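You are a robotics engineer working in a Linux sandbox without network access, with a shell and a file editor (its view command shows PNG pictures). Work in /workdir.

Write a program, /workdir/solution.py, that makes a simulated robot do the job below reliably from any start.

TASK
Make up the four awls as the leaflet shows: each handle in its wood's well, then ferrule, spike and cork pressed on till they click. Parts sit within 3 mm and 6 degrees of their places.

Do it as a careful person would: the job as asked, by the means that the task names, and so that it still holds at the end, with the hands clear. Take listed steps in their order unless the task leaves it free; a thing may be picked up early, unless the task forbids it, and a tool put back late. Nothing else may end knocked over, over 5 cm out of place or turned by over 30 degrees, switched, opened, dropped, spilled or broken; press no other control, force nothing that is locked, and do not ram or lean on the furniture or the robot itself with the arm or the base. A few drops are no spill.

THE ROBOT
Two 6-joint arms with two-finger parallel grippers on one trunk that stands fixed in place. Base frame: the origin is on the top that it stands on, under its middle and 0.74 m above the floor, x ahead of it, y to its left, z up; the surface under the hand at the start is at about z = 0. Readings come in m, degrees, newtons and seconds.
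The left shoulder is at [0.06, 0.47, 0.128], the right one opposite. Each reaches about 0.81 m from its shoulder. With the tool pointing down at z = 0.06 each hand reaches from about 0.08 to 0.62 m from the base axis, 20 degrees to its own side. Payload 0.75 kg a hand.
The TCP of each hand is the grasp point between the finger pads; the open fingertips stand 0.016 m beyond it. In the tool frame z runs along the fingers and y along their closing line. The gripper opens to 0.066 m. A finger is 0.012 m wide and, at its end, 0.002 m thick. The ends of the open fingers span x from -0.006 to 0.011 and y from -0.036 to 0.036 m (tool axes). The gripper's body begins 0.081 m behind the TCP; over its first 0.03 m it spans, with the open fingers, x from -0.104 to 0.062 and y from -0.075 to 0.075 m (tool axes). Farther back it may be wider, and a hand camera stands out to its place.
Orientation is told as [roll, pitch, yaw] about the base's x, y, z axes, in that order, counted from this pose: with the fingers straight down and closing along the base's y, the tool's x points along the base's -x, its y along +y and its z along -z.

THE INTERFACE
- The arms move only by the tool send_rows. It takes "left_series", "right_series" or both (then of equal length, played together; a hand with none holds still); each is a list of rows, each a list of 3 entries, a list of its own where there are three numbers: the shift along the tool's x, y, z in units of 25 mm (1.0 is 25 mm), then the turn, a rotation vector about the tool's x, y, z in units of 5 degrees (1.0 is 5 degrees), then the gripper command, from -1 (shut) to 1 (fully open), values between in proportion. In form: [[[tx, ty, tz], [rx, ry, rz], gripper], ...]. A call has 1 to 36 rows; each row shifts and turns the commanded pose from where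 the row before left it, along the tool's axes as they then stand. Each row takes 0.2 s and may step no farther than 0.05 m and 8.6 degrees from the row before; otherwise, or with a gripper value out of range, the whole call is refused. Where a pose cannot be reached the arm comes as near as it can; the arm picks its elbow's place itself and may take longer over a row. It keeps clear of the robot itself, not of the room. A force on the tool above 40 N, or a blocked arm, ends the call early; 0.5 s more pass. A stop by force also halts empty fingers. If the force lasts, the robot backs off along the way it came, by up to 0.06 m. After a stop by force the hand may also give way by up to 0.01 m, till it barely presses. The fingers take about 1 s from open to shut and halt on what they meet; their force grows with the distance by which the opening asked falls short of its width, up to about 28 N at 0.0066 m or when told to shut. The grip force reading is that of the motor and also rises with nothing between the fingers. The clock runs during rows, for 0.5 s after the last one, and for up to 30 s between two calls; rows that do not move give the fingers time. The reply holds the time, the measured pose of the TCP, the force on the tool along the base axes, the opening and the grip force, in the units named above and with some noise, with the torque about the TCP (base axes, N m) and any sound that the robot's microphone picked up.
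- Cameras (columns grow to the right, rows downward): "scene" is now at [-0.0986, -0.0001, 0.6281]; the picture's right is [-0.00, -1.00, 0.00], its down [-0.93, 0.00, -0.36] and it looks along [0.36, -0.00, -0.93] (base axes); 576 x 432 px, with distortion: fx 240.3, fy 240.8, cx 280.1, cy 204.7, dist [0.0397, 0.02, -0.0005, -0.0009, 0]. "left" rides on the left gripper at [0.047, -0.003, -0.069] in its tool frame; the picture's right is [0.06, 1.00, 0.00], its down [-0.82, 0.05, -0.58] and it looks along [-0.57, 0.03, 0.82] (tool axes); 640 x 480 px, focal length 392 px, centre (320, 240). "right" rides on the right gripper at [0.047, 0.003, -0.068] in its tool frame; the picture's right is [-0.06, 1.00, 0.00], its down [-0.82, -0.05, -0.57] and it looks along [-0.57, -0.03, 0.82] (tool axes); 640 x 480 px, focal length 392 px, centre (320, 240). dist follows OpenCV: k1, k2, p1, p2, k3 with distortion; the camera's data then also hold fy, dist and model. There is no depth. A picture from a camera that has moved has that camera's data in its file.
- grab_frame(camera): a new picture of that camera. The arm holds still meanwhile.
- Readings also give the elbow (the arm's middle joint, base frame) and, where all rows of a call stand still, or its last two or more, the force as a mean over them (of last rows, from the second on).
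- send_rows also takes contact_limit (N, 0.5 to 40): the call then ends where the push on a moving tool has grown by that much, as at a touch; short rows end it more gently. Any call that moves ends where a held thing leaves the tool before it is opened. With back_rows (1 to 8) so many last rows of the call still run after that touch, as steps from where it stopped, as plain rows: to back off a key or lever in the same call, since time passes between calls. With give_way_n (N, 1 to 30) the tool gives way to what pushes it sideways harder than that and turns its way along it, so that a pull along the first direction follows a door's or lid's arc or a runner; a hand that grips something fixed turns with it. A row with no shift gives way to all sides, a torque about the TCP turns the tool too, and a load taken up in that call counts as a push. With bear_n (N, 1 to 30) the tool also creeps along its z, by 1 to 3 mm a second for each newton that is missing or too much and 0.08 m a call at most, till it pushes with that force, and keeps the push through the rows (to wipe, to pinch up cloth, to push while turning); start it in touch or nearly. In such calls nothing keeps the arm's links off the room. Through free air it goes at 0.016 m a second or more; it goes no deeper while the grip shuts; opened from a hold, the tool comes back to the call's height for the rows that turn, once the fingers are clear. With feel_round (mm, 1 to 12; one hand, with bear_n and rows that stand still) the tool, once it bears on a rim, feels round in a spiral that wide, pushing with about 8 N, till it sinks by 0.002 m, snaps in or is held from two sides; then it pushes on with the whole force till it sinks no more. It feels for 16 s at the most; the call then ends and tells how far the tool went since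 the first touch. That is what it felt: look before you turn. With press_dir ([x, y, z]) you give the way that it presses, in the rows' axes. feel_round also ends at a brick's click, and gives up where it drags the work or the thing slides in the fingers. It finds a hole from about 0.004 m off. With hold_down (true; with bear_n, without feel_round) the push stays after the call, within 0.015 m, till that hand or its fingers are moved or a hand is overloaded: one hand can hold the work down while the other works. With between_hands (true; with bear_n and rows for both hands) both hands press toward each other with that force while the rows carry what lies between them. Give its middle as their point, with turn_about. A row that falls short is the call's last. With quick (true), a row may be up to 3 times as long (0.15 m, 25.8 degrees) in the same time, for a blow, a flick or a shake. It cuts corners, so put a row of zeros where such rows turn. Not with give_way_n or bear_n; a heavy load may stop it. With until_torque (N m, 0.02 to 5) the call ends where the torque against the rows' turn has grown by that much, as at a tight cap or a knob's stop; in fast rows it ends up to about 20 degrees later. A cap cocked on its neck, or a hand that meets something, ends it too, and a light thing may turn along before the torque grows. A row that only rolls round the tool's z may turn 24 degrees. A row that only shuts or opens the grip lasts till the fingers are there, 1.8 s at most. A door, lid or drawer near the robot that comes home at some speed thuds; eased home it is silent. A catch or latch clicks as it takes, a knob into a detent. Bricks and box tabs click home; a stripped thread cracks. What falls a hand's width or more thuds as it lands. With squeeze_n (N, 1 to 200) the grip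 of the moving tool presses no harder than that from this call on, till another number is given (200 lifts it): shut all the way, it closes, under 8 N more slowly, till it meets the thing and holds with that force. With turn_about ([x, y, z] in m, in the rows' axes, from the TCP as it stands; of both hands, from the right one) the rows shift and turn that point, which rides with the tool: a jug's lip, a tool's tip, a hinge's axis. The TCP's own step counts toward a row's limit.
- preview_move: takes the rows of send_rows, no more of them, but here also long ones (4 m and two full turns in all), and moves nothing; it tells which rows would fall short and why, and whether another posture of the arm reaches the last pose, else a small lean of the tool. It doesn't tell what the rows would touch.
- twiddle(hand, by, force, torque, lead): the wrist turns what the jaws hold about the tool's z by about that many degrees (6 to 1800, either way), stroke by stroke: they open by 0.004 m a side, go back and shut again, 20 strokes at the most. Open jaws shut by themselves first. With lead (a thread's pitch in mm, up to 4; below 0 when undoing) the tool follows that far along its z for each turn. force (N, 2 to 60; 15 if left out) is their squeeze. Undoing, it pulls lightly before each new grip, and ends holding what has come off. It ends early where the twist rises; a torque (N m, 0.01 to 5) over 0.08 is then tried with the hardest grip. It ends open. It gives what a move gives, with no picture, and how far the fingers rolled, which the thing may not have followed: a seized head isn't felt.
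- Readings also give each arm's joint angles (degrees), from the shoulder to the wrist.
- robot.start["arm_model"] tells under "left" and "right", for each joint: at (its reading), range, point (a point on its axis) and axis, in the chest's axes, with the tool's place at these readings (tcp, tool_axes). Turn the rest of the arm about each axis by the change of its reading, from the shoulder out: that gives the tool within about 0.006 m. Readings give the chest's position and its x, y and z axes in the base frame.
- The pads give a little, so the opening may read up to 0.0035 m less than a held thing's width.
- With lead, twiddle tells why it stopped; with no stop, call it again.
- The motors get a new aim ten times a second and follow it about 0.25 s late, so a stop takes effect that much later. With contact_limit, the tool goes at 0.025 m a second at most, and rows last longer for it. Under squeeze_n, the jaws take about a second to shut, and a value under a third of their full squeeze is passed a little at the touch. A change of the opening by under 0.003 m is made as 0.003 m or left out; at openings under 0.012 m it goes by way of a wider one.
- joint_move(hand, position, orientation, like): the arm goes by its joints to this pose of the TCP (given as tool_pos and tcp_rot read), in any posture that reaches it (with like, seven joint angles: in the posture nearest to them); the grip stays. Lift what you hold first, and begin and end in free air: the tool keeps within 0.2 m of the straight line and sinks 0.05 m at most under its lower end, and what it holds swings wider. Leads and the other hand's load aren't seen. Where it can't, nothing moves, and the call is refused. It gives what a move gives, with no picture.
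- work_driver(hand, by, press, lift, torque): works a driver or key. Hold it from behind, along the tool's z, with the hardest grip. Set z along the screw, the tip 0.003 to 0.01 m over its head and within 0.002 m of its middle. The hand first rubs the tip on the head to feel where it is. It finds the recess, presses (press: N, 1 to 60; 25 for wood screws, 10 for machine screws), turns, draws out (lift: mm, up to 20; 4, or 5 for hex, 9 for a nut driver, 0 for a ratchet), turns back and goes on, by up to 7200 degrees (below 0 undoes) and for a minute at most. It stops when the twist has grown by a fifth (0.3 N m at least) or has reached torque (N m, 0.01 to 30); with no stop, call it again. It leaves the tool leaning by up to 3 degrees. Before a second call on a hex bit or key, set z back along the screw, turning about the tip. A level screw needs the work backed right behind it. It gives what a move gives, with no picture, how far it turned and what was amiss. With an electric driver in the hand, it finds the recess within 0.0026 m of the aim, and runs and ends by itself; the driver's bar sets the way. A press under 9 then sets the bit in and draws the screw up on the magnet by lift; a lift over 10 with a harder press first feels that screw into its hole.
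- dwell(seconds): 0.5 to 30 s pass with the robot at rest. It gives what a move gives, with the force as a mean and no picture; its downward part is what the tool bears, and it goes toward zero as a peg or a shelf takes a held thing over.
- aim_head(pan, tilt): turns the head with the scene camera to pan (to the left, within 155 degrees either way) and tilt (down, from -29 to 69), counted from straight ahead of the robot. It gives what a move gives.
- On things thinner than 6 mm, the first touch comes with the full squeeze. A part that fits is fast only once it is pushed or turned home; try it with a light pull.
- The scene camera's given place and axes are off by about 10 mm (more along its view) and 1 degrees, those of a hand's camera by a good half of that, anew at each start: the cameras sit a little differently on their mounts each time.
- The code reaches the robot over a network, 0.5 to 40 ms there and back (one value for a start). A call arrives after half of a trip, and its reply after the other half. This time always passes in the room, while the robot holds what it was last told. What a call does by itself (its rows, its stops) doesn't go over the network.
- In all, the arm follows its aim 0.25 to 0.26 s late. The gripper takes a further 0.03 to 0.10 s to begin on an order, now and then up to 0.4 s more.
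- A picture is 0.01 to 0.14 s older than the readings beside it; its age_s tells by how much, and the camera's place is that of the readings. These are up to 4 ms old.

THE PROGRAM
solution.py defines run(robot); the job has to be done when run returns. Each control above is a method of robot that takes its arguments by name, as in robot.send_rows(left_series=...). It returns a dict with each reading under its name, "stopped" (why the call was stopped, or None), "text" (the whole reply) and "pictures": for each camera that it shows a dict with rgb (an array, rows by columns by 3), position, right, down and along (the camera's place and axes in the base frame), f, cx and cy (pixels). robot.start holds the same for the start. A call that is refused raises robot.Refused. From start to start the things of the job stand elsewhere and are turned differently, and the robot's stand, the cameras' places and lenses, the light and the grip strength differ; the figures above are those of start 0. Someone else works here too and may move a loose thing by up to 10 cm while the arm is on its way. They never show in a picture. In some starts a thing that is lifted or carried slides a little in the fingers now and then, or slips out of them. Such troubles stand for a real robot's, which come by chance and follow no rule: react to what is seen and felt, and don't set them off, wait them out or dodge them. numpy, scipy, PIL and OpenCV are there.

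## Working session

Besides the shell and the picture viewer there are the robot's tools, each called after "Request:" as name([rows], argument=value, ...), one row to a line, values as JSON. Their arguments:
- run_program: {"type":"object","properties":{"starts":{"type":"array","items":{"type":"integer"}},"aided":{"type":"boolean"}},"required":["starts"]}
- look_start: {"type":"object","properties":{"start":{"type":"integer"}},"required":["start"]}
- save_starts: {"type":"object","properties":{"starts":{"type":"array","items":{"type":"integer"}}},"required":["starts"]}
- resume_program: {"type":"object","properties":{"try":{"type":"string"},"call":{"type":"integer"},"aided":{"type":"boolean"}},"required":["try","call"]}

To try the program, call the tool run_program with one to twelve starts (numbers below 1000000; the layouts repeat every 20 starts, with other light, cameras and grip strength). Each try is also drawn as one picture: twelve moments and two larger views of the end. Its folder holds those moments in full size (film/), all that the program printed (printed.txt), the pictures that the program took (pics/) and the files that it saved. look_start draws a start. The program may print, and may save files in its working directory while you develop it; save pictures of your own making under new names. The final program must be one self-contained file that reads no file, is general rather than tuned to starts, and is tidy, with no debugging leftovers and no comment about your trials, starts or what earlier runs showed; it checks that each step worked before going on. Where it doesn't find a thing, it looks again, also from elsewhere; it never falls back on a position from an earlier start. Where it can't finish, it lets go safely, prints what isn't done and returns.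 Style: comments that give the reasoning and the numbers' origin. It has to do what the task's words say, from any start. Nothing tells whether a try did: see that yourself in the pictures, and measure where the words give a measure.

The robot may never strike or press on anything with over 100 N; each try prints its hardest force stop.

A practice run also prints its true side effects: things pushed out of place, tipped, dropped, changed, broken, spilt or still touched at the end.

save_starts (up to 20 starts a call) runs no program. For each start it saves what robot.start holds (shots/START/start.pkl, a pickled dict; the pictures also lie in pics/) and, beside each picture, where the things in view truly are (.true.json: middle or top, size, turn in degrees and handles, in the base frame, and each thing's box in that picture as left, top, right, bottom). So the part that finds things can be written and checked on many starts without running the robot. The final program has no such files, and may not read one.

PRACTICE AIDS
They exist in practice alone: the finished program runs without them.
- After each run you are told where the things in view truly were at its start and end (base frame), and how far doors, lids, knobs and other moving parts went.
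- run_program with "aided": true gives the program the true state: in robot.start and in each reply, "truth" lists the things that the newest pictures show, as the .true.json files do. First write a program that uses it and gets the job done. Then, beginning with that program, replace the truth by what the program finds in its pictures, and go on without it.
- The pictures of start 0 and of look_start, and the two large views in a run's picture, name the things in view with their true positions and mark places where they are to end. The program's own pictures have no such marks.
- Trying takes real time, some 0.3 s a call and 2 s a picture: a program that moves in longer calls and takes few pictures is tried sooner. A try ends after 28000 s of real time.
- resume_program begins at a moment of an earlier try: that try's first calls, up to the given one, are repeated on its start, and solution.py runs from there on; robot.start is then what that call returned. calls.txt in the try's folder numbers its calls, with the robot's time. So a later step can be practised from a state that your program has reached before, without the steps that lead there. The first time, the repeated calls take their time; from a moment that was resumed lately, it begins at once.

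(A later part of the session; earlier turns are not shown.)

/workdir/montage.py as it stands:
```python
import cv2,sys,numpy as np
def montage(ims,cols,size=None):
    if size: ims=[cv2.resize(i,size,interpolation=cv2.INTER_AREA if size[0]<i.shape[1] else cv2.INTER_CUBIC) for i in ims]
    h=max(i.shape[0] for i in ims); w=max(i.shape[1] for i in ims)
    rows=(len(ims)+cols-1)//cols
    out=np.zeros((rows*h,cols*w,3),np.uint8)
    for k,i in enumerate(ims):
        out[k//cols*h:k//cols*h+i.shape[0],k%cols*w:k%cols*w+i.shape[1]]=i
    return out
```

```bash
cd /workdir && cat src/h_*.py
```

```text
# ---------------------------------------------------------------- planning grips

# The point of the pads that meets a part's axis: 4 mm from the tips, which then clear the table
# when they take a lying cork.
PAD, TIP = np.array([[3, 0, 12], [3, 0, 16.4]]) * MM
SLANTS = np.radians(np.arange(-150, 151, 5))  # of the fingers against a part's axis
SPINS = pose(R=about(Z, np.radians(np.arange(0, 360, 10))))  # of the hand round that axis
HOVER = 5 * MM  # a part is lined up this far above where it enters
DRAG_OPENING = 0.038  # a cork measures 29 mm across its corners
SOFT_LIMITS = np.radians([4, 12, 12, 12, 12, 12])  # joints are better kept this far inside their limits
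RELAY = 3.5  # the cost of setting a part down and taking it again

# Which arm takes a part, and at what pose; ways lists the stops that may follow, each with what it leaves to pay.
Plan = namedtuple("Plan", "part arm T ways")


class Stop(Body):
    """A place for a part: its pose there, in the frame of what it then sits in, and whether it is to stay."""

    def __init__(self, kind, T, parent=None, final=False, wood=None, spins=SPINS):
        super().__init__(kind.shape, T, parent)
        self.depth = kind.entry - kind.home if parent else 0
        self.final, self.wood, self.spins = final, wood, spins

    @property
    def mouth(self):
        """Where the part's foot enters."""
        return apply(self.world, UP * self.depth)


def holds(station, slants=SLANTS, point=PAD):
    """Tool poses, in a part's frame, that put a point of the tool on its axis."""
    R = attitude(0, slants)
    return pose(station * UP - (R @ np.asarray(point)[..., None])[..., 0], R)


def off_table(T, opening):
    """Tool poses, raised where need be for the fingertips (10 by 2 mm) to clear the table."""
    lowest = apply(T, TIP)[..., 2] - np.abs(T[..., 2, :2]) @ [5 * MM, opening / 2 + 2 * MM]
    return shifted(T, np.maximum(0, 0.8 * MM - lowest)[..., None] * UP)


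def way_back(T):
    """The empty hand comes and goes midway between straight up and the camera's line of sight, so
    that the place stays in view."""
    return unit(UP + T[..., :3, :3] @ [0.57, 0, -0.82])


def way_in(T):
    """From where a held part comes to hover over its place; it stays short of the next awl."""
    return 0.045 * UP + 0.025 * unit(T[..., :3, :3] @ [0.57, 0, -0.82]) * [1, 1, 0]


class Planner:
    """Chooses arm, grip and way for a part. Most parts go straight to their awl. Where no arm reaches
    both places, or a lying part points the wrong way, it is set down in between and taken again."""

    def __init__(self, bench):
        self.bench, self.room, self.arms = bench, bench.room, bench.arms
        self.failed = []  # arm and tool pose of each attempt that has not worked

    def rate(self, arm, kind, stop, hold, opening, skip):
        """For each hold: the cost of the best tool pose that gives it at the stop, and that pose. The closing line
        stays within 11 degrees of level. Leaning more than some 60 degrees, the wrist cannot line a part up."""
        T = off_table(stop.world @ stop.spins @ hold[:, None], opening)
        lean, roll = np.arctan2(-T[..., 2, 0], -T[..., 2, 2]), np.abs(T[..., 2, 1])
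        cost = (lean / ((35 if stop.parent else 55) * DEG)) ** 2 + (roll / 0.2) ** 2
        cost[(roll > 0.2) | (lean < -62 * DEG) | (lean > 66 * DEG)] = np.inf
        cost[cost < np.inf] += self.rate_poses(arm, kind, stop, T[cost < np.inf], opening, skip)
        return cost.min(1), T[np.arange(len(hold)), cost.argmin(1)]

    def rate_poses(self, arm, kind, stop, T, opening, skip):
        """What counts against tool poses and the ways to them: joints near their limits, little room, a hidden stop,
        and likeness to an attempt that has failed."""
        rise = (stop.depth + HOVER) * UP
        way = np.stack([T] + [shifted(T, d) for d in (0.03 * way_back(T), 0.09 * way_back(T), rise, rise + way_in(T))])
        q = arm.solve(way)
        spare = arm.spare(q).min(0)
        cost = 1.5 * (np.maximum(0, 1 - spare / SOFT_LIMITS) ** 2).sum(-1) + 0.2 * (q[0, :, 5] / 2) ** 2
        usable = (spare.min(-1) > 0) & (np.ptp(q, axis=0).max(-1) < 45 * DEG)
        gap = np.where(usable, 1.0, 0)
        for angles in q:
            usable = gap > 1 * MM
            if not usable.any():
                return np.inf
            gap[usable] = np.minimum(gap[usable], self.room.clearance(arm, angles[usable], opening, skip, landing=True))
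        eyes = apply(way[1:3, usable].reshape(-1, 4, 4), arm.camera.T[:3, 3])
        target = apply(stop.world, kind.middle if stop.parent is None else UP * max(stop.depth + 2 * MM, kind.middle[2]))
        for body in self.room.fixtures + self.bench.parts:
            if body not in skip and length(body.world[:3, 3] - target) < 0.25:
                cost[usable] += body.hides(target, eyes).reshape(2, -1).sum(0)
        for used, before in self.failed:
            alike = (used is arm) * np.exp(-2 * ((T - before)[:, :3, :3] ** 2).sum((1, 2)))
            cost += (length((T - before)[:, :3, 3]) < 0.025) * (0.4 + 1.5 * alike)
        return cost + np.where(gap > 1 * MM, 3 * np.maximum(0, 1 - gap / 0.016) ** 2, np.inf)

    def rate_stop(self, arm, part, stop, hold):
        return self.rate(arm, part.kind, stop, hold, part.kind.opening, self.bench.company(stop.parent) + [part])

    def elbow_room(self, part, spots):
        """How far spots on the table are from the robot, the furniture and the other parts."""
        balls = np.vstack([self.room.robot_balls(None, False)] + [other.balls(other.world) for other in self.bench.parts if other is not part])
        gaps = [(length(spots[..., None, :2] - balls[:, :2]) - balls[:, 3]).min(-1)]
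        for body in self.room.solids:
            gaps += [solid.distance(apply(inverse(body.world), spots * [1, 1, 0] + 0.01 * UP)) for solid in body.shape.solids]
        return np.min(gaps, axis=0)

    def resting(self, part):
        """The stop at which a part is now. Close to a wall it is taken 3 mm off its middle; shutting draws it away."""
        if part.parent:
            return Stop(part.kind, part.T, part.parent)
        shifts = np.vstack([np.zeros(3), 3 * MM * heading(np.radians(np.arange(0, 360, 30)))])
        return Stop(part.kind, shifted(part.T, shifts[np.minimum(self.elbow_room(part, part.middle + shifts), 0.018).argmax()]))

    def relays(self, part, goals):
        """Where a part may be set down on its way: a spike in another handle or the block, the others on free table."""
        kind = part.kind
        if kind is SPIKES:
            stops = [Stop(kind, pose(UP * kind.home), handle) for handle in self.bench.wanting(kind)]
            stops += [Stop(kind, pose(hole), block) for block in self.bench.of_kind(HOLDER) for hole in BLOCK_HOLES]
            taken = self.bench.of_kind(SPIKES) + goals
            return [stop for stop in stops if all(length(stop.world[:3, 3] - other.world[:3, 3]) > 0.015 for other in taken)]
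        spots = np.pad(grid(np.arange(0.1, 0.5, 0.0125), np.arange(-0.35, 0.4, 0.0125)), ((0, 0), (0, 1)))
        free = self.elbow_room(part, spots)
        # Roomy spots near the middle, where both arms reach, come first; each further one keeps its distance.
        cost, stops = length(spots - [0.24, 0, 0]) + 3 * np.maximum(0, 0.06 - free) + 9 * (free < 0.035), []
        for count in range(18 if kind is CORKS else 8):
            spot = spots[cost.argmin()]
            cost += 9 * (length(spots - spot) < 0.04 + 0.004 * count)
            if count < 8:
                stops.append(Stop(kind, pose(spot), spins=SPINS[::2]))
            if kind is CORKS:
                stops += [Stop(kind, kind.on_side(spot, a), spins=SPINS[::18]) for a in np.radians(np.arange(15 * (count % 2), 360, 30))]
        return stops

    def prospects(self, parts, others, ends):
        """Shortest ways from where the parts are, through other stops. ends tells, by goal and stop, what it costs to be left
        there. Returns what is then still to pay by goal and stop, and by part, goal, arm and hold; and the tool poses."""
        stops = [(part, self.resting(part)) for part in parts] + [(parts[0], stop) for stop in others]
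        rated = [[self.rate_stop(arm, part, stop, holds(part.kind.station)) for arm in self.arms] for part, stop in stops]
        costs, poses = (np.array([[entry[k] for entry in both] for both in rated]) for k in (0, 1))
        remains, count = ends, len(parts)
        for _ in range(3):
            in_hand = (costs + remains[..., None, None])[:, count:].min(1, initial=np.inf)
            remains = np.minimum(ends, RELAY + (costs + in_hand[:, None]).min((2, 3)))
        return remains, costs[:count, None] + in_hand, poses[:count]

    def choose_grip(self, parts, goals, early):
        """Pairs like parts with goals so that all of them cost least, and returns the plan for the cheapest pair; it has no
        arm if none is within reach. Early means that the spikes, which will be in the way, have yet to go on: then there
        is a plan only for a part that had better be moved before."""
        unsuited = np.where([[goal.wood == part.wood for goal in goals] for part in parts], 0, np.inf)
        now = future = list(self.bench.parts)
        if early:
            future = [part for part in now if part.kind is not SPIKES]
            future += [Part(kind, pose(UP * kind.home), goal.parent) for goal in goals for kind in (SPIKES, CORKS)]
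        for relayed in (False, True):
            stops = (self.relays(parts[0], goals) if relayed else []) + goals
            self.bench.parts[:] = future
            remains, totals, poses = self.prospects(parts, stops, np.where(np.eye(len(parts + stops))[-len(goals):], 0, np.inf))
            self.bench.parts[:] = now
            if early and relayed:
                stops, later = stops[:-len(goals)], remains[:, :-len(goals)]
                remains, totals, poses = self.prospects(parts, stops, later - (np.arange(later.shape[1]) < len(parts)))
            costs = remains[:, :len(parts)].T + unsuited
            pairs = list(zip(*linear_sum_assignment(np.minimum(costs, 100))))
            if max(costs[pair] for pair in pairs) < 2 * RELAY + 2:
                break
        note('costs', np.minimum(costs - RELAY, 99).ravel(), len(stops))  #D
        if early:
            pairs = [(p, g) for p, g in pairs if relayed and (costs[p, g] == np.inf or costs[p, g] < later[g, p] - 1.01)]
            if not pairs:
                return None
        p, g = min(pairs, key=lambda pair: totals[pair].min() + unsuited[pair])
        a, h = np.unravel_index(totals[p, g].argmin(), totals.shape[2:])
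        note('plan', parts[p].kind.name, parts[p].middle / MM, self.arms[a].side, '%.2f' % totals[p, g].min(), 5 * h - 150, 'to', goals[g].world[:2, 3] / MM)  #D
        if costs[p, g] == np.inf:
            return Plan(parts[p], None, None, [])
        return Plan(parts[p], self.arms[a], poses[p, a, h], list(zip(remains[g, len(parts):], stops)))

    def choose_stop(self, arm, ways):
        """Where the held part goes next, as it really sits in the fingers, and the tool's pose there. If none of the
        planned ways will do, it is set down at any relay."""
        part, best = arm.held, (np.inf,)
        hold = inverse(part.T)
        hold = pose(R=about(Z, np.pi / 2 - azimuth_of(hold[:3, 1]))) @ hold  # so that one spin is exactly level
        for remains, stop in sorted(ways + [(10 * RELAY, stop) for stop in self.relays(part, [])], key=lambda way: way[0]):
            if remains < best[0]:
                [cost], [T] = self.rate_stop(arm, part, stop, hold[None])
                if cost + remains < best[0]:
                    best = cost + remains, stop, T
        if best[0] == np.inf:
            raise Setback("there was no place within reach for the " + part.kind.name)
        note('stop', best[1].final, best[1].world[:3, 3] / MM, best[1].world[:3, 2], '%.2f' % best[0], 'q', arm.solve(best[2]) / DEG)  #D
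        return best[1:]

    def choose_drag(self, part):
        """A cork that cannot be taken by its flanks is pinched any way round, and drawn along the table to where it can
        be taken however it then points. Returns the arm, its pose at the cork, and the shift."""
        kind, middle = part.kind, apply(self.resting(part).T, part.kind.middle)
        pinches = []
        for arm in self.arms:
            for spin in SPINS:
                costs, T = self.rate(arm, kind, Stop(kind, pose(middle), spins=spin[None]), holds(0), DRAG_OPENING, [part])
                pinches += [(costs[k], arm, T[k]) for k in costs.argsort()[:3] if costs[k] < np.inf]
        pinches.sort(key=lambda pinch: pinch[0])
        best = (np.inf,)
        for distance, azimuth in grid((0.02, 0.04, 0.07, 0.1), np.radians(np.arange(0, 360, 30))):
            path = np.linspace(0.3, 1, 6)[:, None] * distance * heading(azimuth)
            if self.elbow_room(part, middle + path).min() < 0.016:
                continue
            lying = [Stop(kind, kind.on_side(middle + path[-1], azimuth_of(part.T[:3, 2]) + a)) for a in np.radians([0, 45, 90, 135])]
            after = 2 * np.mean([min(5, *(self.rate_stop(arm, part, stop, holds(kind.station))[0].min() for arm in self.arms)) for stop in lying])
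            for cost, arm, T in pinches:
                if cost + after + 10 * distance >= best[0]:
                    break
                q = arm.solve(shifted(T, path))
                if arm.spare(q).min() > 0 and self.room.clearance(arm, q, DRAG_OPENING, [part], landing=True).min() > 3 * MM:
                    best = cost + after + 10 * distance, arm, T, path[-1]
        if best[0] == np.inf:
            raise Setback(f"the {kind.name} was out of reach")
        note('drag', best[1].side, best[0], best[2][:3, 2], best[3] / MM)  #D
        return best[1:]

    def choose_press(self, part):
        """The arm, tool pose, point of the tool and opening for pressing a part home. The pads alone would
        slip: so the fingertips bear on a ferrule's rim (astride the tenon) or on a cork's top, and a
        spike is pinched where it tapers."""
        kind, slants = part.kind, SLANTS[np.abs(SLANTS) < 60 * DEG]
        point = np.outer(4 * np.tanh(slants / (3 * DEG)), [MM, 0, 0]) + TIP  # the tips' lower edge
        station, opening = kind.shape.height + 1 * MM, 13.2 * MM if kind is FERRULES else 4 * MM
        if kind is SPIKES:
            point, station, opening = np.tile(PAD, (len(slants), 1)), 83 * MM, kind.opening
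        stop, options = Stop(kind, pose(UP * kind.home), part.parent), []
        stop.depth = 0
        for arm in self.arms:
            cost, T = self.rate(arm, kind, stop, holds(station, slants, point), opening, self.bench.company(part.parent))
            cost += 0.3 * np.abs(arm.solve(T) - arm.q).max(1)
            options.append((cost.min(), arm, T[cost.argmin()], point[cost.argmin()], opening))
            note('press plan', arm.side, cost.min(), slants[cost.argmin()] / DEG)  #D
        best = min(options, key=lambda option: option[0])
        if best[0] == np.inf:
            raise Setback(f"the {kind.name} could not be reached for pressing")
        return best[1:]
```

```bash
cd /workdir && cat src/i_*.py devhook.py
```

```text
# ---------------------------------------------------------------- the job

class Job:
    """Works through the leaflet. Every move is chosen from what the bench holds at that moment, so
    after a setback the work simply goes on from what is seen."""

    def __init__(self, robot):
        self.robot, self.bench = robot, Bench(robot)
        self.room, self.planner = self.bench.room, Planner(self.bench)
        self.ways, self.deliveries = [], 0  # for the held part: where it may go, and how often that has been tried

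    @contextmanager
    def attempt(self, arm, T):
        """A pose stays on the planner's list of failures unless the work at it goes through."""
        self.planner.failed.append((arm, T))
        yield
        self.planner.failed.pop()

    # ---- the hand's moves

    def approach(self, arm, part, T, opening, gap=0.0):
        """Brings the empty hand to a pose at a part, or a gap above it, looking twice on the way."""
        arm.set_opening(opening, wait=False)
        self.room.travel(arm, shifted(T, 0.09 * way_back(T)))
        station = (apply(T, PAD) - part.world[:3, 3]) @ part.world[:3, 2] * UP
        for far in (True, False):
            before = part.world
            self.bench.see(arm, part, far)
            R = rotation_onto(before[:3, 2], part.world[:3, 2]) if not part.upright else np.eye(3)
            moved = pose(apply(part.world, station), R) @ pose(-apply(before, station)) @ T
            note('approach', part.kind.name, far, twist_to(T, moved) * TW)  #D
            if (length(twist_to(T, moved).reshape(2, 3)) > [0.015, 15 * DEG]).any():
                raise Setback(f"the {part.kind.name} was not where it had been")
            T = off_table(moved, opening)
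            if far:
                way = arm.solve(np.array([shifted(T, back * way_back(T)) for back in (0, 0.03, 0.06)]))
                if self.room.clearance(arm, way, opening, self.bench.company(part.parent) + [part], landing=True).min() < -1.5 * MM:
                    raise Setback(f"something stood in the way to the {part.kind.name}")
            arm.slide(shifted(T, 0.03 * way_back(T) if far else gap * UP))
        for _ in range(2):
            pad, goal = apply(arm.hand.T, PAD), apply(T, PAD) + gap * UP
            note('trim', (goal - pad) / MM)  #D
            if length(goal - pad) < 1.2 * MM:  # every move errs by about half of that
                break
            arm.trim(pad, goal)

    def withdraw(self, arm, opening):
        arm.set_opening(opening)
        arm.held = None
        arm.slide(0.06 * way_back(arm.hand.T))

    def take(self, arm, part, T):
        kind, depth = part.kind, self.planner.resting(part).depth
        self.approach(arm, part, T, kind.opening)
        arm.set_opening(0)
        note('grip', kind.name, arm.opening / MM)  #D
        if not kind.fits(arm.opening):
            self.withdraw(arm, kind.opening)
            raise Setback(f"the fingers missed the {kind.name}")
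        # The pads have centred it between them.
        part.attach(arm.hand)
        axis, pad = part.T[:3, 2], apply(part.T, UP * kind.station)
        part.T = pose(pad * [1, 0, 1], rotation_onto(axis, axis * [1, 0, 1])) @ pose(-pad) @ part.T
        part.seated, arm.held = False, part
        arm.slide((depth + HOVER) * UP, free=False, step=0.005)
        arm.slide(way_in(arm.hand.T))
        self.bench.see_held(arm, self.bench.look(arm))

    def drag(self, part):
        """Draws a part along the table, where it cannot fall however it sits in the fingers."""
        arm, T, shift = self.planner.choose_drag(part)
        with self.attempt(arm, T):
            self.approach(arm, part, T, DRAG_OPENING)
            arm.set_opening(0)
            note('pinch', arm.opening / MM)  #D
            arm.slide(shift + 2 * MM * UP, free=False, step=0.005)
            part.T, part.range = shifted(part.T, shift), 1
            self.withdraw(arm, DRAG_OPENING)
        self.bench.notice(arm, self.bench.look(arm), keen=True)

    def over(self, arm, stop, height):
        """The tool pose that holds the part in line with its stop, at a height over the mouth."""
        T, axis = arm.held.world, UP if stop.parent else stop.world[:3, 2]
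        return pose(stop.mouth + height * UP, rotation_onto(T[:3, 2], axis)) @ pose(-T[:3, 3]) @ arm.hand.T

    def size_up(self, arm, stop):
        """Looks at the held part and at where it is to go."""
        picture = self.bench.look(arm)
        if isinstance(stop.parent, Part):
            self.bench.see_base(arm, picture, stop.parent)
        self.bench.see_held(arm, picture)
        if not arm.held.kind.fits(arm.opening):
            raise Setback(f"the {arm.held.kind.name} was not between the fingers")
        return picture

    def insert(self, arm, stop):
        """Lines the part up and dips it in by the shoulder alone, which presses with some 8 N if it lands
        on the rim. One picture tells least along its line of sight, so further tries go that way."""
        part = arm.held
        for offset in (0, 0, 1.5, -1.5, 3, -3):
            picture = self.size_up(arm, stop)
            for _ in range(2):
                note('line up', (stop.mouth + HOVER * UP - part.world[:3, 3]) / MM, 'axis', part.world[:2, 2] / DEG)  #D
                if length(stop.mouth + HOVER * UP - part.world[:3, 3]) < 3 * MM and angle_between(part.world[:3, 2], UP) < 2 * DEG:
                    break
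                arm.slide(self.over(arm, stop, HOVER))
                picture = self.size_up(arm, stop)
            foot = part.world[:3, 3]
            arm.trim(foot, stop.mouth + offset * MM * unit((foot - picture.eye) * [1, 1, 0]), 6 * MM)
            note('dipped', offset, (part.world[:3, 3] - stop.mouth) / MM, self.robot.last[arm.side + '_force'])  #D
            self.size_up(arm, stop)
            note('dipped seen', (part.world[:3, 3] - stop.mouth) / MM)  #D
            if part.world[2, 3] < stop.mouth[2] - 3 * MM:
                return
            arm.lift(part.world[:3, 3], stop.mouth[2] + HOVER - part.world[2, 3])
        raise Setback(f"the {part.kind.name} would not go in")

    def deliver(self, arm, stop, T):
        """Takes the held part to a stop and leaves it there."""
        part, kind, clicks = arm.held, arm.held.kind, arm.clicks
        self.room.travel(arm, shifted(T, (stop.depth + HOVER) * UP + way_in(T)))
        hold = part.T
        picture = self.size_up(arm, stop)
        if (length(twist_to(hold, part.T).reshape(2, 3)) > [0.012, 8 * DEG]).any():
            raise Setback(f"the {kind.name} slid in the fingers")
        if not stop.parent:
            self.bench.notice(arm, picture, keen=False)
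            if any(length(other.middle - stop.mouth) < 0.025 for other in self.bench.parts):
                raise Setback("the place for setting down was taken")
        arm.slide(self.over(arm, stop, HOVER))
        if stop.parent:
            self.insert(arm, stop)
        else:
            self.size_up(arm, stop)
        # The catch holds a part 1 mm short of home until it is pressed.
        rest = stop.world[2, 3] + (1 * MM if stop.parent and kind is not HANDLES else 0)
        for _ in range(2):
            if part.world[2, 3] > rest + 1 * MM:
                arm.slide((rest - part.world[2, 3]) * UP, free=False, step=0.004)
                note('lowered', (part.world[:3, 3] - stop.world[:3, 3]) / MM, self.robot.last[arm.side + '_force'])  #D
        if part.world[2, 3] > rest + 0.4 * max(stop.depth, 0.01):
            raise Setback(f"the {kind.name} stuck on its way in")
        part.parent, part.T, part.range = stop.parent, stop.T, 0.2
        part.clicked = arm.clicks > clicks and bool(self.bench.company(stop.parent))
        part.seated = stop.final or part.clicked
        self.withdraw(arm, kind.opening)

    def press(self, part):
        """Presses a part that sits on its awl till it clicks."""
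        kind = part.kind
        arm, T, point, opening = self.planner.choose_press(part)
        clicks, gap = arm.clicks, 0 if kind is SPIKES else 3 * MM
        with self.attempt(arm, T):
            self.approach(arm, part, T, opening, gap)
            if kind is SPIKES:
                arm.set_opening(0)
                note('grip', kind.name, arm.opening / MM)  #D
            else:
                arm.lift(apply(arm.hand.T, point), -gap - 1 * MM)
            sunk = arm.press(apply(arm.hand.T, point), 45, 9 * MM) if arm.clicks == clicks else 0
            # What bears the full force three times without giving was home already.
            part.presses += sunk < 5 * MM
            part.clicked = arm.clicks > clicks or part.presses == 3
            if kind is not SPIKES:
                arm.slide(6 * MM * UP, free=False)
            self.withdraw(arm, kind.opening)
            if not part.clicked:
                raise Setback(f"the {kind.name} did not click")

    # ---- the order of things

    def goals(self, kind, parts, early):
        """Where parts may go to stay. Spikes fill the wells from the far end, so that an empty handle
        nearer to the block can pass them from one arm to the other."""
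        if kind is HANDLES:
            return [Stop(kind, self.bench.socket(part), self.bench.rack, True, part.wood) for part in parts]
        handles = self.bench.wanting(SPIKES if early else kind)
        if kind is SPIKES:
            handles = [max(handles, key=lambda handle: length(handle.middle - parts[0].middle))]
        return [Stop(kind, pose(UP * kind.home), handle, True) for handle in handles]

    def put_down(self):
        """Takes a held part to its next stop, or after three failures to any relay, to be gripped anew. Tells whether there was one."""
        for arm in self.bench.arms:
            if arm.held:
                self.deliveries += 1
                stop, T = self.planner.choose_stop(arm, self.ways if self.deliveries <= 3 else [])
                with self.attempt(arm, T):
                    self.deliver(arm, stop, T)
                return True
        return False

    def advance(self, kind, early=False):
        """Does the next thing toward fitting all parts of a kind, or if early toward having them where they
        can be reached later. Tells whether there was any."""
        bench = self.bench
        if self.put_down():
            return True
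        seated = [part for part in bench.of_kind(kind) if part.seated]
        for part in seated:
            if not part.clicked and kind is not HANDLES:
                self.press(part)
                return True

        def spare():
            return [part for part in bench.of_kind(kind) if not part.seated and not any(part.wood == other.wood for other in seated if other.wood)]

        wanted = 4 - len(seated) if kind is HANDLES else len(bench.wanting(SPIKES if early else kind))
        # A part that has just gone missing is sought at once, lest the hand land on it.
        near = bench.last_place.pop(kind, None)
        bench.search(lambda: len(spare()) >= wanted, near, 12 if near is not None else 0)
        if not wanted or not bench.search(spare, near):
            return False
        plan = self.planner.choose_grip(spare(), self.goals(kind, spare(), early), early)
        if plan and plan.arm:
            self.ways, self.deliveries = plan.ways, 0
            with self.attempt(plan.arm, plan.T):
                self.take(plan.arm, plan.part, plan.T)
        elif plan and not plan.part.parent:
            self.drag(plan.part)
        elif plan:
            raise Setback(f"the {kind.name} was out of reach")
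        return bool(plan)

    def inspect(self):
        """Looks once more at each cork that is on, and so at its awl."""
        for cork in [part for part in self.bench.of_kind(CORKS) if part.clicked]:
            arm, T, _, opening = self.planner.choose_press(cork)
            with self.attempt(arm, T):
                self.room.travel(arm, shifted(T, 0.09 * way_back(T)))
                self.bench.see(arm, cork, far=True)

    def recover(self):
        """Finds out whether a held part is still there, and lifts the hands clear."""
        for arm in self.bench.arms:
            try:
                if arm.held:
                    arm.set_opening(0)
                    if not arm.held.kind.fits(arm.opening):
                        self.bench.forget(arm.held)
                        arm.held = None
                elif arm.grip == -1:
                    arm.set_opening(arm.opening + 0.014)
                if arm.hand.T[2, 3] < 0.2:
                    arm.slide(0.04 * UP, free=False)
                if not arm.in_step:
                    arm.get_in_step()
            except (Setback, self.robot.Refused) as trouble:
                print("While backing off:", trouble)

    def persist(self, step, patience):
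        """Repeats a step until it has nothing more to do, or has failed too often."""
        while patience:
            try:
                if not step():
                    return True
            except (Setback, self.robot.Refused) as trouble:
                print("Setback:", trouble)
                note('SETBACK', trouble)  #D
                patience -= 1
                self.recover()
        return False

    def survey(self, most):
        self.bench.search(lambda: all(len(self.bench.of_kind(kind)) >= 4 for kind in STEPS), most=most)

    def work(self):
        self.persist(lambda: self.survey(25), 3)
        for kind in STEPS:
            if kind is SPIKES:
                self.persist(lambda: self.survey(25), 3)
                self.persist(lambda: self.advance(CORKS, early=True), 6)
            self.persist(lambda: self.advance(kind), 12)
        self.persist(self.inspect, 4)

    def run(self):
        if self.persist(self.bench.draw_back, 3) and self.persist(self.bench.prepare, 3):
            self.work()
        self.ways = []
        self.persist(self.put_down, 4)
        for arm in self.bench.arms:
            self.persist(lambda: self.room.park(arm), 3)
        done = {(part.parent.wood if part.clicked else part.wood, part.kind)
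                for part in self.bench.parts if part.clicked or (part.seated and part.kind is HANDLES)}
        undone = [f"the {kind.name} of the {wood.lower()} awl" for kind in STEPS for wood in WOODS if (wood, kind) not in done]
        print("Not done: " + ", ".join(undone) if undone else "All four awls are made up.")


# ======== development only ========
import pickle, time, sys, os, traceback, io, base64
np.set_printoptions(precision=1, suppress=True, linewidth=190, floatmode='fixed')
TW = np.array([1e3, 1e3, 1e3, 57.3, 57.3, 57.3])
DEV = {}
def note(*a):
    r = DEV.get('robot')
    print('[%d]' % r.n if r else '', *[('%.2f' % x if isinstance(x, (float, np.floating)) else x) for x in a], flush=True)
def draw(pic, bodies, blockers, gain=None):
    im = np.clip(pic.rgb[:, :, ::-1] * (gain or min(2.5, 215 / np.percentile(pic.rgb, 95))), 0, 255).astype('u1')
    for b in bodies:
        col = (0, 0, 255) if isinstance(b, Part) and b.kind is HANDLES else (255, 0, 255) if isinstance(b, Part) else (0, 255, 0)
        px = np.round(pic.outline(b, blockers)[1]).astype(int); im[px[:, 1], px[:, 0]] = col
    return im[::-1, ::-1].copy()
def _names(): return {k: v for k, v in globals().items() if isinstance(v, (type, Kind, Turned, Compound)) and k[0] != '_' and k[0].isupper() and k != 'Rotation'}
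def freeze(o):
    ids = {id(v): k for k, v in _names().items()}
    class P(pickle.Pickler):
        def persistent_id(self, x): return 'robot' if isinstance(x, Logged) else ids.get(id(x))
    f = io.BytesIO(); P(f).dump(o); return f.getvalue()
def thaw(data, robot):
    class U(pickle.Unpickler):
        def persistent_load(self, k): return robot if k == 'robot' else globals()[k]
    return U(io.BytesIO(data)).load()
class Abort(BaseException): pass
class Logged:
    """Logs every call; replays a log when there is no real robot."""
    def __init__(self, robot, replay=None, n=0):
        self.real, self.replay, self.n = robot, replay, n
        self.log = {}; self.start = self.last = robot.start if robot else replay[n][2]; self.Refused = getattr(robot, 'Refused', KeyError); self.spent = 0
        self.log[n] = ('start', {}, {k: v for k, v in self.start.items()}); self.checks = {}; self.truth = []; self.pending = None; self.job = None; self.stop_at = None; DEV['robot'] = self
    def flush(self):
        if self.pending and self.job and self.real:
            n, arm, pic = self.pending; b = self.job.bench
            cv2.imwrite('o%04d.png' % n, draw(pic, [arm.hand, b.rack] + b.parts, b.blockers(arm)), [cv2.IMWRITE_PNG_COMPRESSION, 1])
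            for t in self.truth if self.checks else []:
                k = [k for k in STEPS if k.name in t['name']]; key = (t['name'], *np.round(t['centre'], 2))
                if k and key not in DEV.setdefault('odd', []) and min([length(p.middle - t['centre']) for p in b.of_kind(k[0])], default=1) > 0.022:
                    DEV['odd'].append(key); note('TRUTH unmodelled', t['name'], np.array(t['centre']) * 1e3, t['tilt'])
        self.pending = None
    def check(self):
        self.checks[self.n] = freeze(self.job)
    def __getattr__(self, name):
        def call(**kw):
            self.flush(); n = self.n + 1
            if self.real is None:
                if n not in self.replay or self.replay[n][0] != name or n == self.stop_at: raise Abort(n, name)
                rep = self.replay[n][2]
                for s in rep.get('pictures', {}).values():
                    if isinstance(s['rgb'], bytes): s['rgb'] = cv2.imdecode(np.frombuffer(s['rgb'], 'u1'), 1)
            else:
                t = time.time()
                try: rep = getattr(self.real, name)(**kw)
                except self.Refused as e:
                    note('REFUSED', name, e); raise
                self.spent += time.time() - t
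                small = dict(rep); small['pictures'] = {k: dict(s, rgb=cv2.imencode('.png', s['rgb'])[1].tobytes()) for k, s in (rep.get('pictures') or {}).items()} if name == 'grab_frame' else {}
                self.log[n] = (name, kw, small)
            self.n = n
            if name != 'grab_frame': self.last = rep
            elif rep.get('truth'): self.truth = rep['truth']
            if rep.get('stopped') or rep.get('heard'): note('!!', rep.get('stopped'), rep.get('heard'))
            return rep
        return call
_picture, _advance, _recover = Arm.picture, Job.advance, Job.recover
def _pic(self):
    p = _picture(self); self.robot.pending = (self.robot.n, self, p); DEV['pic'] = p; DEV['arm'] = self; return p
def _adv(self, kind, early=False):
    self.robot.check(); return _advance(self, kind, early)
def _rec(self):
    DEV['setbacks'] = DEV.get('setbacks', 0) + 1
    if DEV['setbacks'] > DEV.get('most', 8): raise Abort('too many setbacks')
    return _recover(self)
Arm.picture, Job.advance, Job.recover = _pic, _adv, _rec
def dev_run(robot, body, state=None, n=0):
    robot = Logged(robot, n=n); t0 = time.time(); c0 = time.process_time()
    job = robot.job = thaw(state, robot) if state else Job(robot)
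    try: body(job)
    except (Exception, Abort): traceback.print_exc(file=sys.stdout)
    finally:
        robot.flush(); robot.check(); pickle.dump(robot.checks, open('checks.pkl', 'wb')); pickle.dump(robot.log, open('log.pkl', 'wb'))
        print('spent %.0f of %.0f s, cpu %.0f, calls %d, t %.0f' % (robot.spent, time.time() - t0, time.process_time() - c0, robot.n, robot.last['t'])); print(' ' * 2700)
```

```bash
cd /workdir && for r in 033_start1 033_start0; do echo == $r; grep -E "SETBACK|TRUTH|!!|Traceback|Not done|All four|spent|plan|REFUSED" runs/$r/printed.txt | grep -v "press plan" | cut -c1-150; done; cat dev.py pv.py ed.py
```

```text
== 033_start1
[58] plan handle [267.3 430.8  42.7] left 0.00 0 to [366.2 125.5]
[76] plan handle [340.5 427.6  42.7] left 0.00 0 to [366.8  61.5]
[94] plan handle [301.2 180.7  42.7] left 0.00 0 to [365.7 189.5]
[113] plan handle [247.2 164.7  42.7] left 0.11 10 to [367.4  -2.5]
[133] plan ferrule [207.7 244.7   7.0] left 0.00 0 to [366.2 125.5]
[181] !! None snap
[185] plan ferrule [174.7 285.4   7.0] left 0.00 0 to [366.8  61.5]
[227] !! stopped in row 4 (left hand): the force on the tool passed its limit at 41 N (the readings are from after the stop); the commanded pose is no
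[227] SETBACK stopped in row 4 (left hand): the force on the tool passed its limit at 41 N (the readings are from after the stop); the commanded pose 
[243] !! None snap
[247] plan ferrule [403.5 343.1   7.0] left 0.11 10 to [367.4  -2.5]
[277] !! None snap
[281] plan ferrule [195.1 368.7   7.0] left 0.11 -10 to [365.7 189.5]
[313] !! None snap
[317] plan spike [ 504.9 -143.1   53.6] right 5.18 50 to [365.3 189.7]
[372] SETBACK the spike would not go in
[409] SETBACK the spike would not go in
[445] SETBACK the spike stuck on its way in
[464] plan spike [367.2  -2.9 113.9] left 1.46 10 to [365.3 189.7]
[493] !! None snap
[496] plan spike [ 536.9 -258.6   53.6] right 2.44 35 to [365.8 125.3]
[529] !! None snap
[532] plan spike [ 527.4 -220.8   53.6] right 1.62 25 to [367.0  61.8]
[565] !! None snap
[568] plan spike [ 516.7 -183.3   53.6] right 0.26 10 to [367.2  -2.1]
[597] !! None snap
[600] plan cork [ 234.3 -262.7    8.3] right 2.98 -45 to [366.7  61.9]
[633] !! None snap
[637] plan cork [ 273.9 -106.6    8.3] right 3.50 55 to [364.4 190.3]
[642] SETBACK the cork was not seen
[642] TRUTH unmodelled cork guard [193.0 -92.0   8.0] 91
[645] plan cork [ 179.4 -184.3    8.3] right 3.46 55 to [364.4 190.3]
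[680] !! None snap
[684] plan cork [ 349.6 -103.4    8.3] right 3.72 -45 to [366.1  -4.0]
[717] !! None snap
[721] plan cork [192.8 -90.5   8.3] right 3.78 -55 to [365.8 125.8]
[775] !! None thud
[780] SETBACK the cork was not seen
[782] SETBACK the cork was not seen
[784] SETBACK the cork was not seen
[784] plan cork [484.5 263.6   8.3] left 8.48 -70 to [369.6 126.2]
[801] plan cork [175.0   0.0   8.3] left 3.29 -55 to [369.6 126.2]
[826] SETBACK the cork was not seen
Traceback (most recent call last):
Traceback (most recent call last):
spent 1032 of 1171 s, cpu 118, calls 826, t 1520
== 033_start0
[50] plan handle [338.9 287.0  42.7] left 0.00 0 to [318.0  72.8]
[68] plan handle [153.2 106.0  42.7] left 0.16 10 to [318.3 136.8]
[86] plan handle [225.0 299.8  42.7] left 0.26 15 to [317.3 -55.2]
[105] plan handle [100.2 203.1  42.7] left 0.32 15 to [317.6   8.8]
[123] plan ferrule [ 251.3 -237.2    7.0] right 0.00 0 to [317.3 -55.2]
[157] !! None snap
[161] plan ferrule [187.1 168.0   7.0] left 0.00 0 to [317.6   8.8]
[199] !! None snap
[203] plan ferrule [224.0 215.2   7.0] left 0.00 0 to [318.0  72.8]
[237] !! None snap
[241] plan ferrule [458.0 330.6   7.0] left 0.33 -10 to [318.3 136.8]
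[275] !! None snap
[279] plan spike [ 386.6 -273.4   53.6] right 2.39 35 to [318.0 136.8]
[312] !! None snap
[315] plan spike [ 389.7 -233.7   53.6] right 0.82 20 to [318.0  73.0]
[350] !! None snap
[353] plan spike [ 390.2 -192.8   53.6] right 0.20 5 to [317.7   8.3]
[385] !! None snap
[388] plan spike [ 392.9 -152.7   53.6] right 0.05 0 to [317.2 -55.3]
[419] !! None snap
[422] plan cork [ 87.0 -88.1   8.3] right 2.88 -45 to [317.1   7.9]
[462] !! None snap
[466] plan cork [ 383.2 -342.7    8.3] right 2.93 55 to [317.1 138.3]
[495] !! None snap
[499] plan cork [ 249.5 -160.8    8.3] right 2.98 -50 to [317.1 -55.5]
[530] !! None snap
[534] plan cork [187.0  15.9   8.3] left 7.02 100 to [319.4  65.9]
[554] plan cork [162.5 212.5   8.3] left 3.25 55 to [319.4  65.9]
[594] SETBACK the cork did not click
[596] SETBACK the cork was not seen
[599] SETBACK the cork was not seen
[602] SETBACK the cork was not seen
[602] plan cork [385.9  20.9   8.3] left inf -150 to [316.6  65.3]
[602] SETBACK the cork was out of reach
[602] plan cork [385.9  20.9   8.3] left inf -150 to [316.6  65.3]
[602] SETBACK the cork was out of reach
[602] plan cork [385.9  20.9   8.3] left inf -150 to [316.6  65.3]
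[602] SETBACK the cork was out of reach
[602] plan cork [385.9  20.9   8.3] left inf -150 to [316.6  65.3]
[602] SETBACK the cork was out of reach
[602] plan cork [385.9  20.9   8.3] left inf -150 to [316.6  65.3]
[602] SETBACK the cork was out of reach
Traceback (most recent call last):
Traceback (most recent call last):
spent 789 of 927 s, cpu 119, calls 602, t 1225
import pickle, glob, json, sys, time
from montage import *
exec(''.join(open(f).read() for f in sorted(glob.glob('/workdir/src/[a-y]_*.py'))))
exec(open('/workdir/devhook.py').read())
np.set_printoptions(precision=2, suppress=True, linewidth=190, floatmode='fixed')
TW=np.array([1e3,1e3,1e3,57.3,57.3,57.3])
def overlay(pic,bodies,blockers,crop=None,zoom=1,gain=1.0,flip=True):
    im=np.clip(pic.rgb[:,:,::-1]*gain,0,255).astype('u1'); o=np.zeros(2)
    if crop is not None:
        (u,v),h=crop; u=int(np.clip(u,h,pic.size[0]-h)); v=int(np.clip(v,h,pic.size[1]-h)); im=im[v-h:v+h,u-h:u+h]; o=np.array([u-h,v-h])
    im=cv2.resize(im,None,fx=zoom,fy=zoom,interpolation=cv2.INTER_CUBIC)
    for b,col in zip(bodies,[(0,0,255),(0,255,0),(255,0,255),(255,255,0),(0,255,255)]*9):
        for u in pic.outline(b,blockers)[1]: cv2.circle(im,tuple(int(round(a)) for a in (u-o+.5)*zoom-.5),1 if zoom>2 else 0,col,-1)
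    return im[::-1,::-1].copy() if flip else im
def logpic(e):
    hand=Body(finger_shape(e['opening']),e['hand']); cam=Body(None,e['cam'],hand); return Picture(e['shot'],cam),hand
def section(pic,T,half,z0,z1,res=8,gain=1.0):
    z=T[:3,2]; x=unit(np.cross(z,pic.eye-T[:3,3]))
    u,v=np.meshgrid(np.arange(-half*res,half*res+1)/res,np.arange(z1*res,z0*res-1,-1)/res)
    P=T[:3,3]+u[...,None]*MM*x+v[...,None]*MM*z; px=pic.project(P)[0].astype('f4')
    return np.clip(cv2.remap(pic.rgb,px[...,0],px[...,1],cv2.INTER_CUBIC)[:,:,::-1]*gain,0,255).astype('u1')
def hcat(ims):
    h=max(i.shape[0] for i in ims); return np.hstack([np.pad(i,((0,h-i.shape[0]),(0,4),(0,0))) for i in ims])
def sets():
    return {int(f.split('start')[1].split('/')[0]):pickle.load(open(f,'rb')) for f in sorted(glob.glob('/workdir/runs/02[01]*/pics.pkl'))}
KN={k.name:k for k in (HANDLES,FERRULES,SPIKES,CORKS,HOLDER)}
def rundir(d): return d if '/' in d else '/workdir/runs/'+d
def load(d,n=None,log=False):
    """job at the last checkpoint at or before call n; with log, it can replay on"""
    d=rundir(d); ck=pickle.load(open(d+'/checks.pkl','rb')); k=max(x for x in ck if n is None or x<=n)
    class Start: start={}
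    r=Logged(None,pickle.load(open(d+'/log.pkl','rb')),k) if log else Logged(Start,n=k)
    job=r.job=thaw(ck[k],r); return job
def replay(d,n):
    """the job just after it has dealt with call n"""
    job=load(d,n,True); job.robot.stop_at=n+1; DEV['most']=99
    try: job.work()
    except Abort as e: print('stopped',e)
    return job
def shot(job,log,n):
    """puts the job's arm in the state of picture n of a log, and returns arm and picture"""
    name,kw,rep=log[n]; arm=job.bench.arms[kw['camera']=='right']
    for a in job.bench.arms: a.take(log[max(k for k in log if k<n and 'left_opening' in log[k][2])][2]); a.correct(None)
    class R:
        pending=None; 
        def grab_frame(self,camera):
            r=dict(rep); r['pictures']={k:dict(s,rgb=cv2.imdecode(np.frombuffer(s['rgb'],'u1'),1) if isinstance(s['rgb'],bytes) else s['rgb']) for k,s in rep['pictures'].items()}; return r
    R.n=n; old=arm.robot; arm.robot=R(); pic=arm.picture(); arm.robot=old
    job.bench.calibration.update(arm,pic,job.bench.blockers(arm)); return arm,pic
def getlog(d): return pickle.load(open(rundir(d)+'/log.pkl','rb'))
def frames(log,first=0): return [n for n in log if n>=first and log[n][0]=='grab_frame' and log[n][1]['camera']!='scene']
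import sys,glob,cv2,numpy as np
from montage import *
run=sys.argv[1]; ims=[]; have=sorted(int(f[-8:-4]) for f in glob.glob('/workdir/runs/%s/o[0-9]*.png'%run))
for n in sys.argv[2:]:
    k=max(h for h in have if h<=int(n)); im=cv2.imread('/workdir/runs/%s/o%04d.png'%(run,k)); cv2.putText(im,'[%d]'%k,(5,20),0,0.6,(0,0,255),2); ims.append(im)
cv2.imwrite('v/m.png',montage(ims,min(3 if len(ims)>4 else 2,len(ims))))
def sub(f,a,b,n=1):
    s=open(f).read(); assert s.count(a)>=1,(f,a); assert n!=1 or s.count(a)==1,(f,a,s.count(a)); open(f,'w').write(s.replace(a,b))
def between(f,a,b,new):
    s=open(f).read(); assert s.count(a)==1,(f,a,s.count(a)); i=s.index(a); j=s.index(b,i) if b else len(s); open(f,'w').write(s[:i]+new+s[j:])
A,B,C,D,E,F,G,H,I=['src/'+n for n in 'a_geom.py b_chain.py c_vision.py d_arm.py e_room.py f_find.py g_bench.py h_plan.py i_job.py'.split()]
```

```bash
cd /workdir && awk -F'[][]' '$2>=205 && $2<=247' runs/033_start1/printed.txt | cut -c1-190
```

```text
[205] lowered [-0.9 -0.4  2.4] [0.7, -0.8, -0.2]
[206] lowered [ 0.1 -1.1  1.6] [3.1, -5.0, 6.3]
[208] slid [ 0.7 -0.8 -1.4 -0.0 -0.1  0.1] [-0.3  1.7 -0.2  1.0 -2.6 -1.2] [ 0.3 -5.4 -1.8  0.0  7.2  0.1]
[208] press plan left 0.03 0.00
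[208] press plan right 0.71 20.00
[210] look left True [-0.1  0.1 -0.1  0.0  0.1  0.0]
[210]   slid handle 0.79 0.79
[210] base 0.79 part 0.97 [-0.1  0.2 66.7] [-0.1  0.1]
[210] see ferrule 0.97
[210] approach ferrule True [-0.2 -0.1  1.2  0.0  0.0  0.0]
[211] slid [ 0.1  2.2  1.3 -0.1 -0.1  0.2] [ 1.6 -5.8  7.3 -0.0 -3.3 -0.8] [-0.3  4.1  3.8  0.1 -8.0 -0.1]
[212] look left True [ 0.1 -0.1  0.3 -0.0  0.0 -0.0]
[212]   slid handle 0.83 0.83
[212] base 0.83 part 0.97 [-0.1  0.1 66.7] [0.0 0.5]
[212] see ferrule 0.97
[212] approach ferrule False [ 0.1 -0.0 -0.1  0.0  0.0  0.0]
[213] slid [ 0.7 -0.2  0.8 -0.2 -0.2  0.4] [ 0.3 -1.3  0.9  0.7 -2.5 -3.8] [-0.4  3.1 -0.1  0.2 -2.9 -0.1]
[213] trim [-0.8  0.2 -0.7]
[215] press 3 [-0.7  0.2 -3.5] [-0.4, 0.0, 5.0] 0.01 False
[216] press 6 [-0.7  0.2 -3.9] [0.3, -1.1, 7.4] 0.01 False
[217] press 9 [ 1.8  1.1 -4.6] [5.7, -5.6, 16.3] 0.01 False
[218] press 12 [ 1.4  2.0 -4.9] [5.4, -4.9, 18.1] 0.01 False
[219] press 15 [ 0.9  3.1 -5.0] [-1.7, 4.4, 12.9] 0.01 False
[220] press 18 [ 1.6  1.9 -5.2] [0.4, 1.9, 17.7] 0.01 False
[221] press 21 [ 1.2  2.2 -5.3] [0.3, 4.9, 18.1] 0.01 False
[222] press 24 [ 0.6  1.5 -5.2] [3.9, 2.2, 25.6] 0.01 False
[223] press 27 [ 0.4  1.4 -5.3] [3.4, 1.7, 26.3] 0.01 False
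[224] press 30 [ 0.0  1.6 -5.3] [-1.8, 8.1, 23.9] 0.01 False
[225] press 33 [-0.1  1.3 -5.5] [-0.2, 6.4, 28.4] 0.01 False
[226] press 36 [-0.3  1.2 -5.5] [-1.8, 8.6, 28.5] 0.01 False
[227] !! stopped in row 4 (left hand): the force on the tool passed its limit at 41 N (the readings are from after the stop); the commanded pose is now the measured one None
[227] SETBACK stopped in row 4 (left hand): the force on the tool passed its limit at 41 N (the readings are from after the stop); the commanded pose is now the measured one
[229] press plan left 0.79 0.00
[229] press plan right 1.12 20.00
[231] look left True [-0.1 -0.0  0.4 -0.0  0.1  0.0]
[231]   slid handle 0.83 0.79
[231]   slid ferrule 0.90 0.86
[231] base 0.83 part 0.90 [-0.2  0.1 67.1] [0.1 0.4]
[231] see ferrule 0.90
[231] approach ferrule True [0.8 0.4 0.4 0.0 0.0 0.0]
[232] slid [-0.4 -0.4 -1.3  0.2  0.0 -0.1] [-1.0  1.8 -0.6  1.0  0.4  0.2] [  1.7   1.5   8.4   0.1 -10.0   1.6]
[233] look left True [ 0.3 -0.1  0.1 -0.0  0.0 -0.0]
[233]   slid handle 0.85 0.85
[233] base 0.85 part 0.94 [-0.3  0.1 67.5] [-0.4  0.3]
[233] see ferrule 0.94
[233] approach ferrule False [-0.2  0.2  0.4  0.0  0.0  0.0]
[234] slid [-0.0  0.3  2.5 -0.2 -0.0 -0.2] [ 0.5 -2.9  0.3 -1.1  0.6  2.4] [ 0.8  1.3  2.4  0.0 -3.9  0.7]
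[234] trim [ 0.1 -0.2 -2.5]
[235] trim [-0.2  0.0  1.1]
[237] press 3 [ 0.4 -0.3 -0.5] [3.4, -3.6, 9.4] 0.01 False
[238] press 6 [ 0.3 -0.2 -0.8] [1.0, 0.3, 11.2] 0.01 False
[239] press 9 [-0.0  0.1 -0.9] [1.8, -1.9, 13.5] 0.01 False
[240] press 12 [-0.1  0.0 -1.1] [0.0, 0.0, 17.4] 0.01 False
[241] press 15 [-0.9  0.5 -0.9] [-2.3, 3.1, 16.9] 0.01 False
[242] press 18 [-0.8  0.3 -1.0] [0.9, -1.8, 22.0] 0.01 False
[243] !! None snap
[243] press 21 [-0.1 -0.3 -1.9] [3.7, -4.2, 27.1] 0.01 True
[247] slid [ 0.1  1.1 -2.4  0.1  0.0  0.3] [ 0.6 -1.3  6.9  0.4 -4.4 -2.4] [-1.6 -2.9 -6.0 -0.0  8.9 -1.6]
[247] costs [0.1 0.0 0.7 0.1] 2
[247] plan ferrule [403.5 343.1   7.0] left 0.11 10 to [367.4  -2.5]
```

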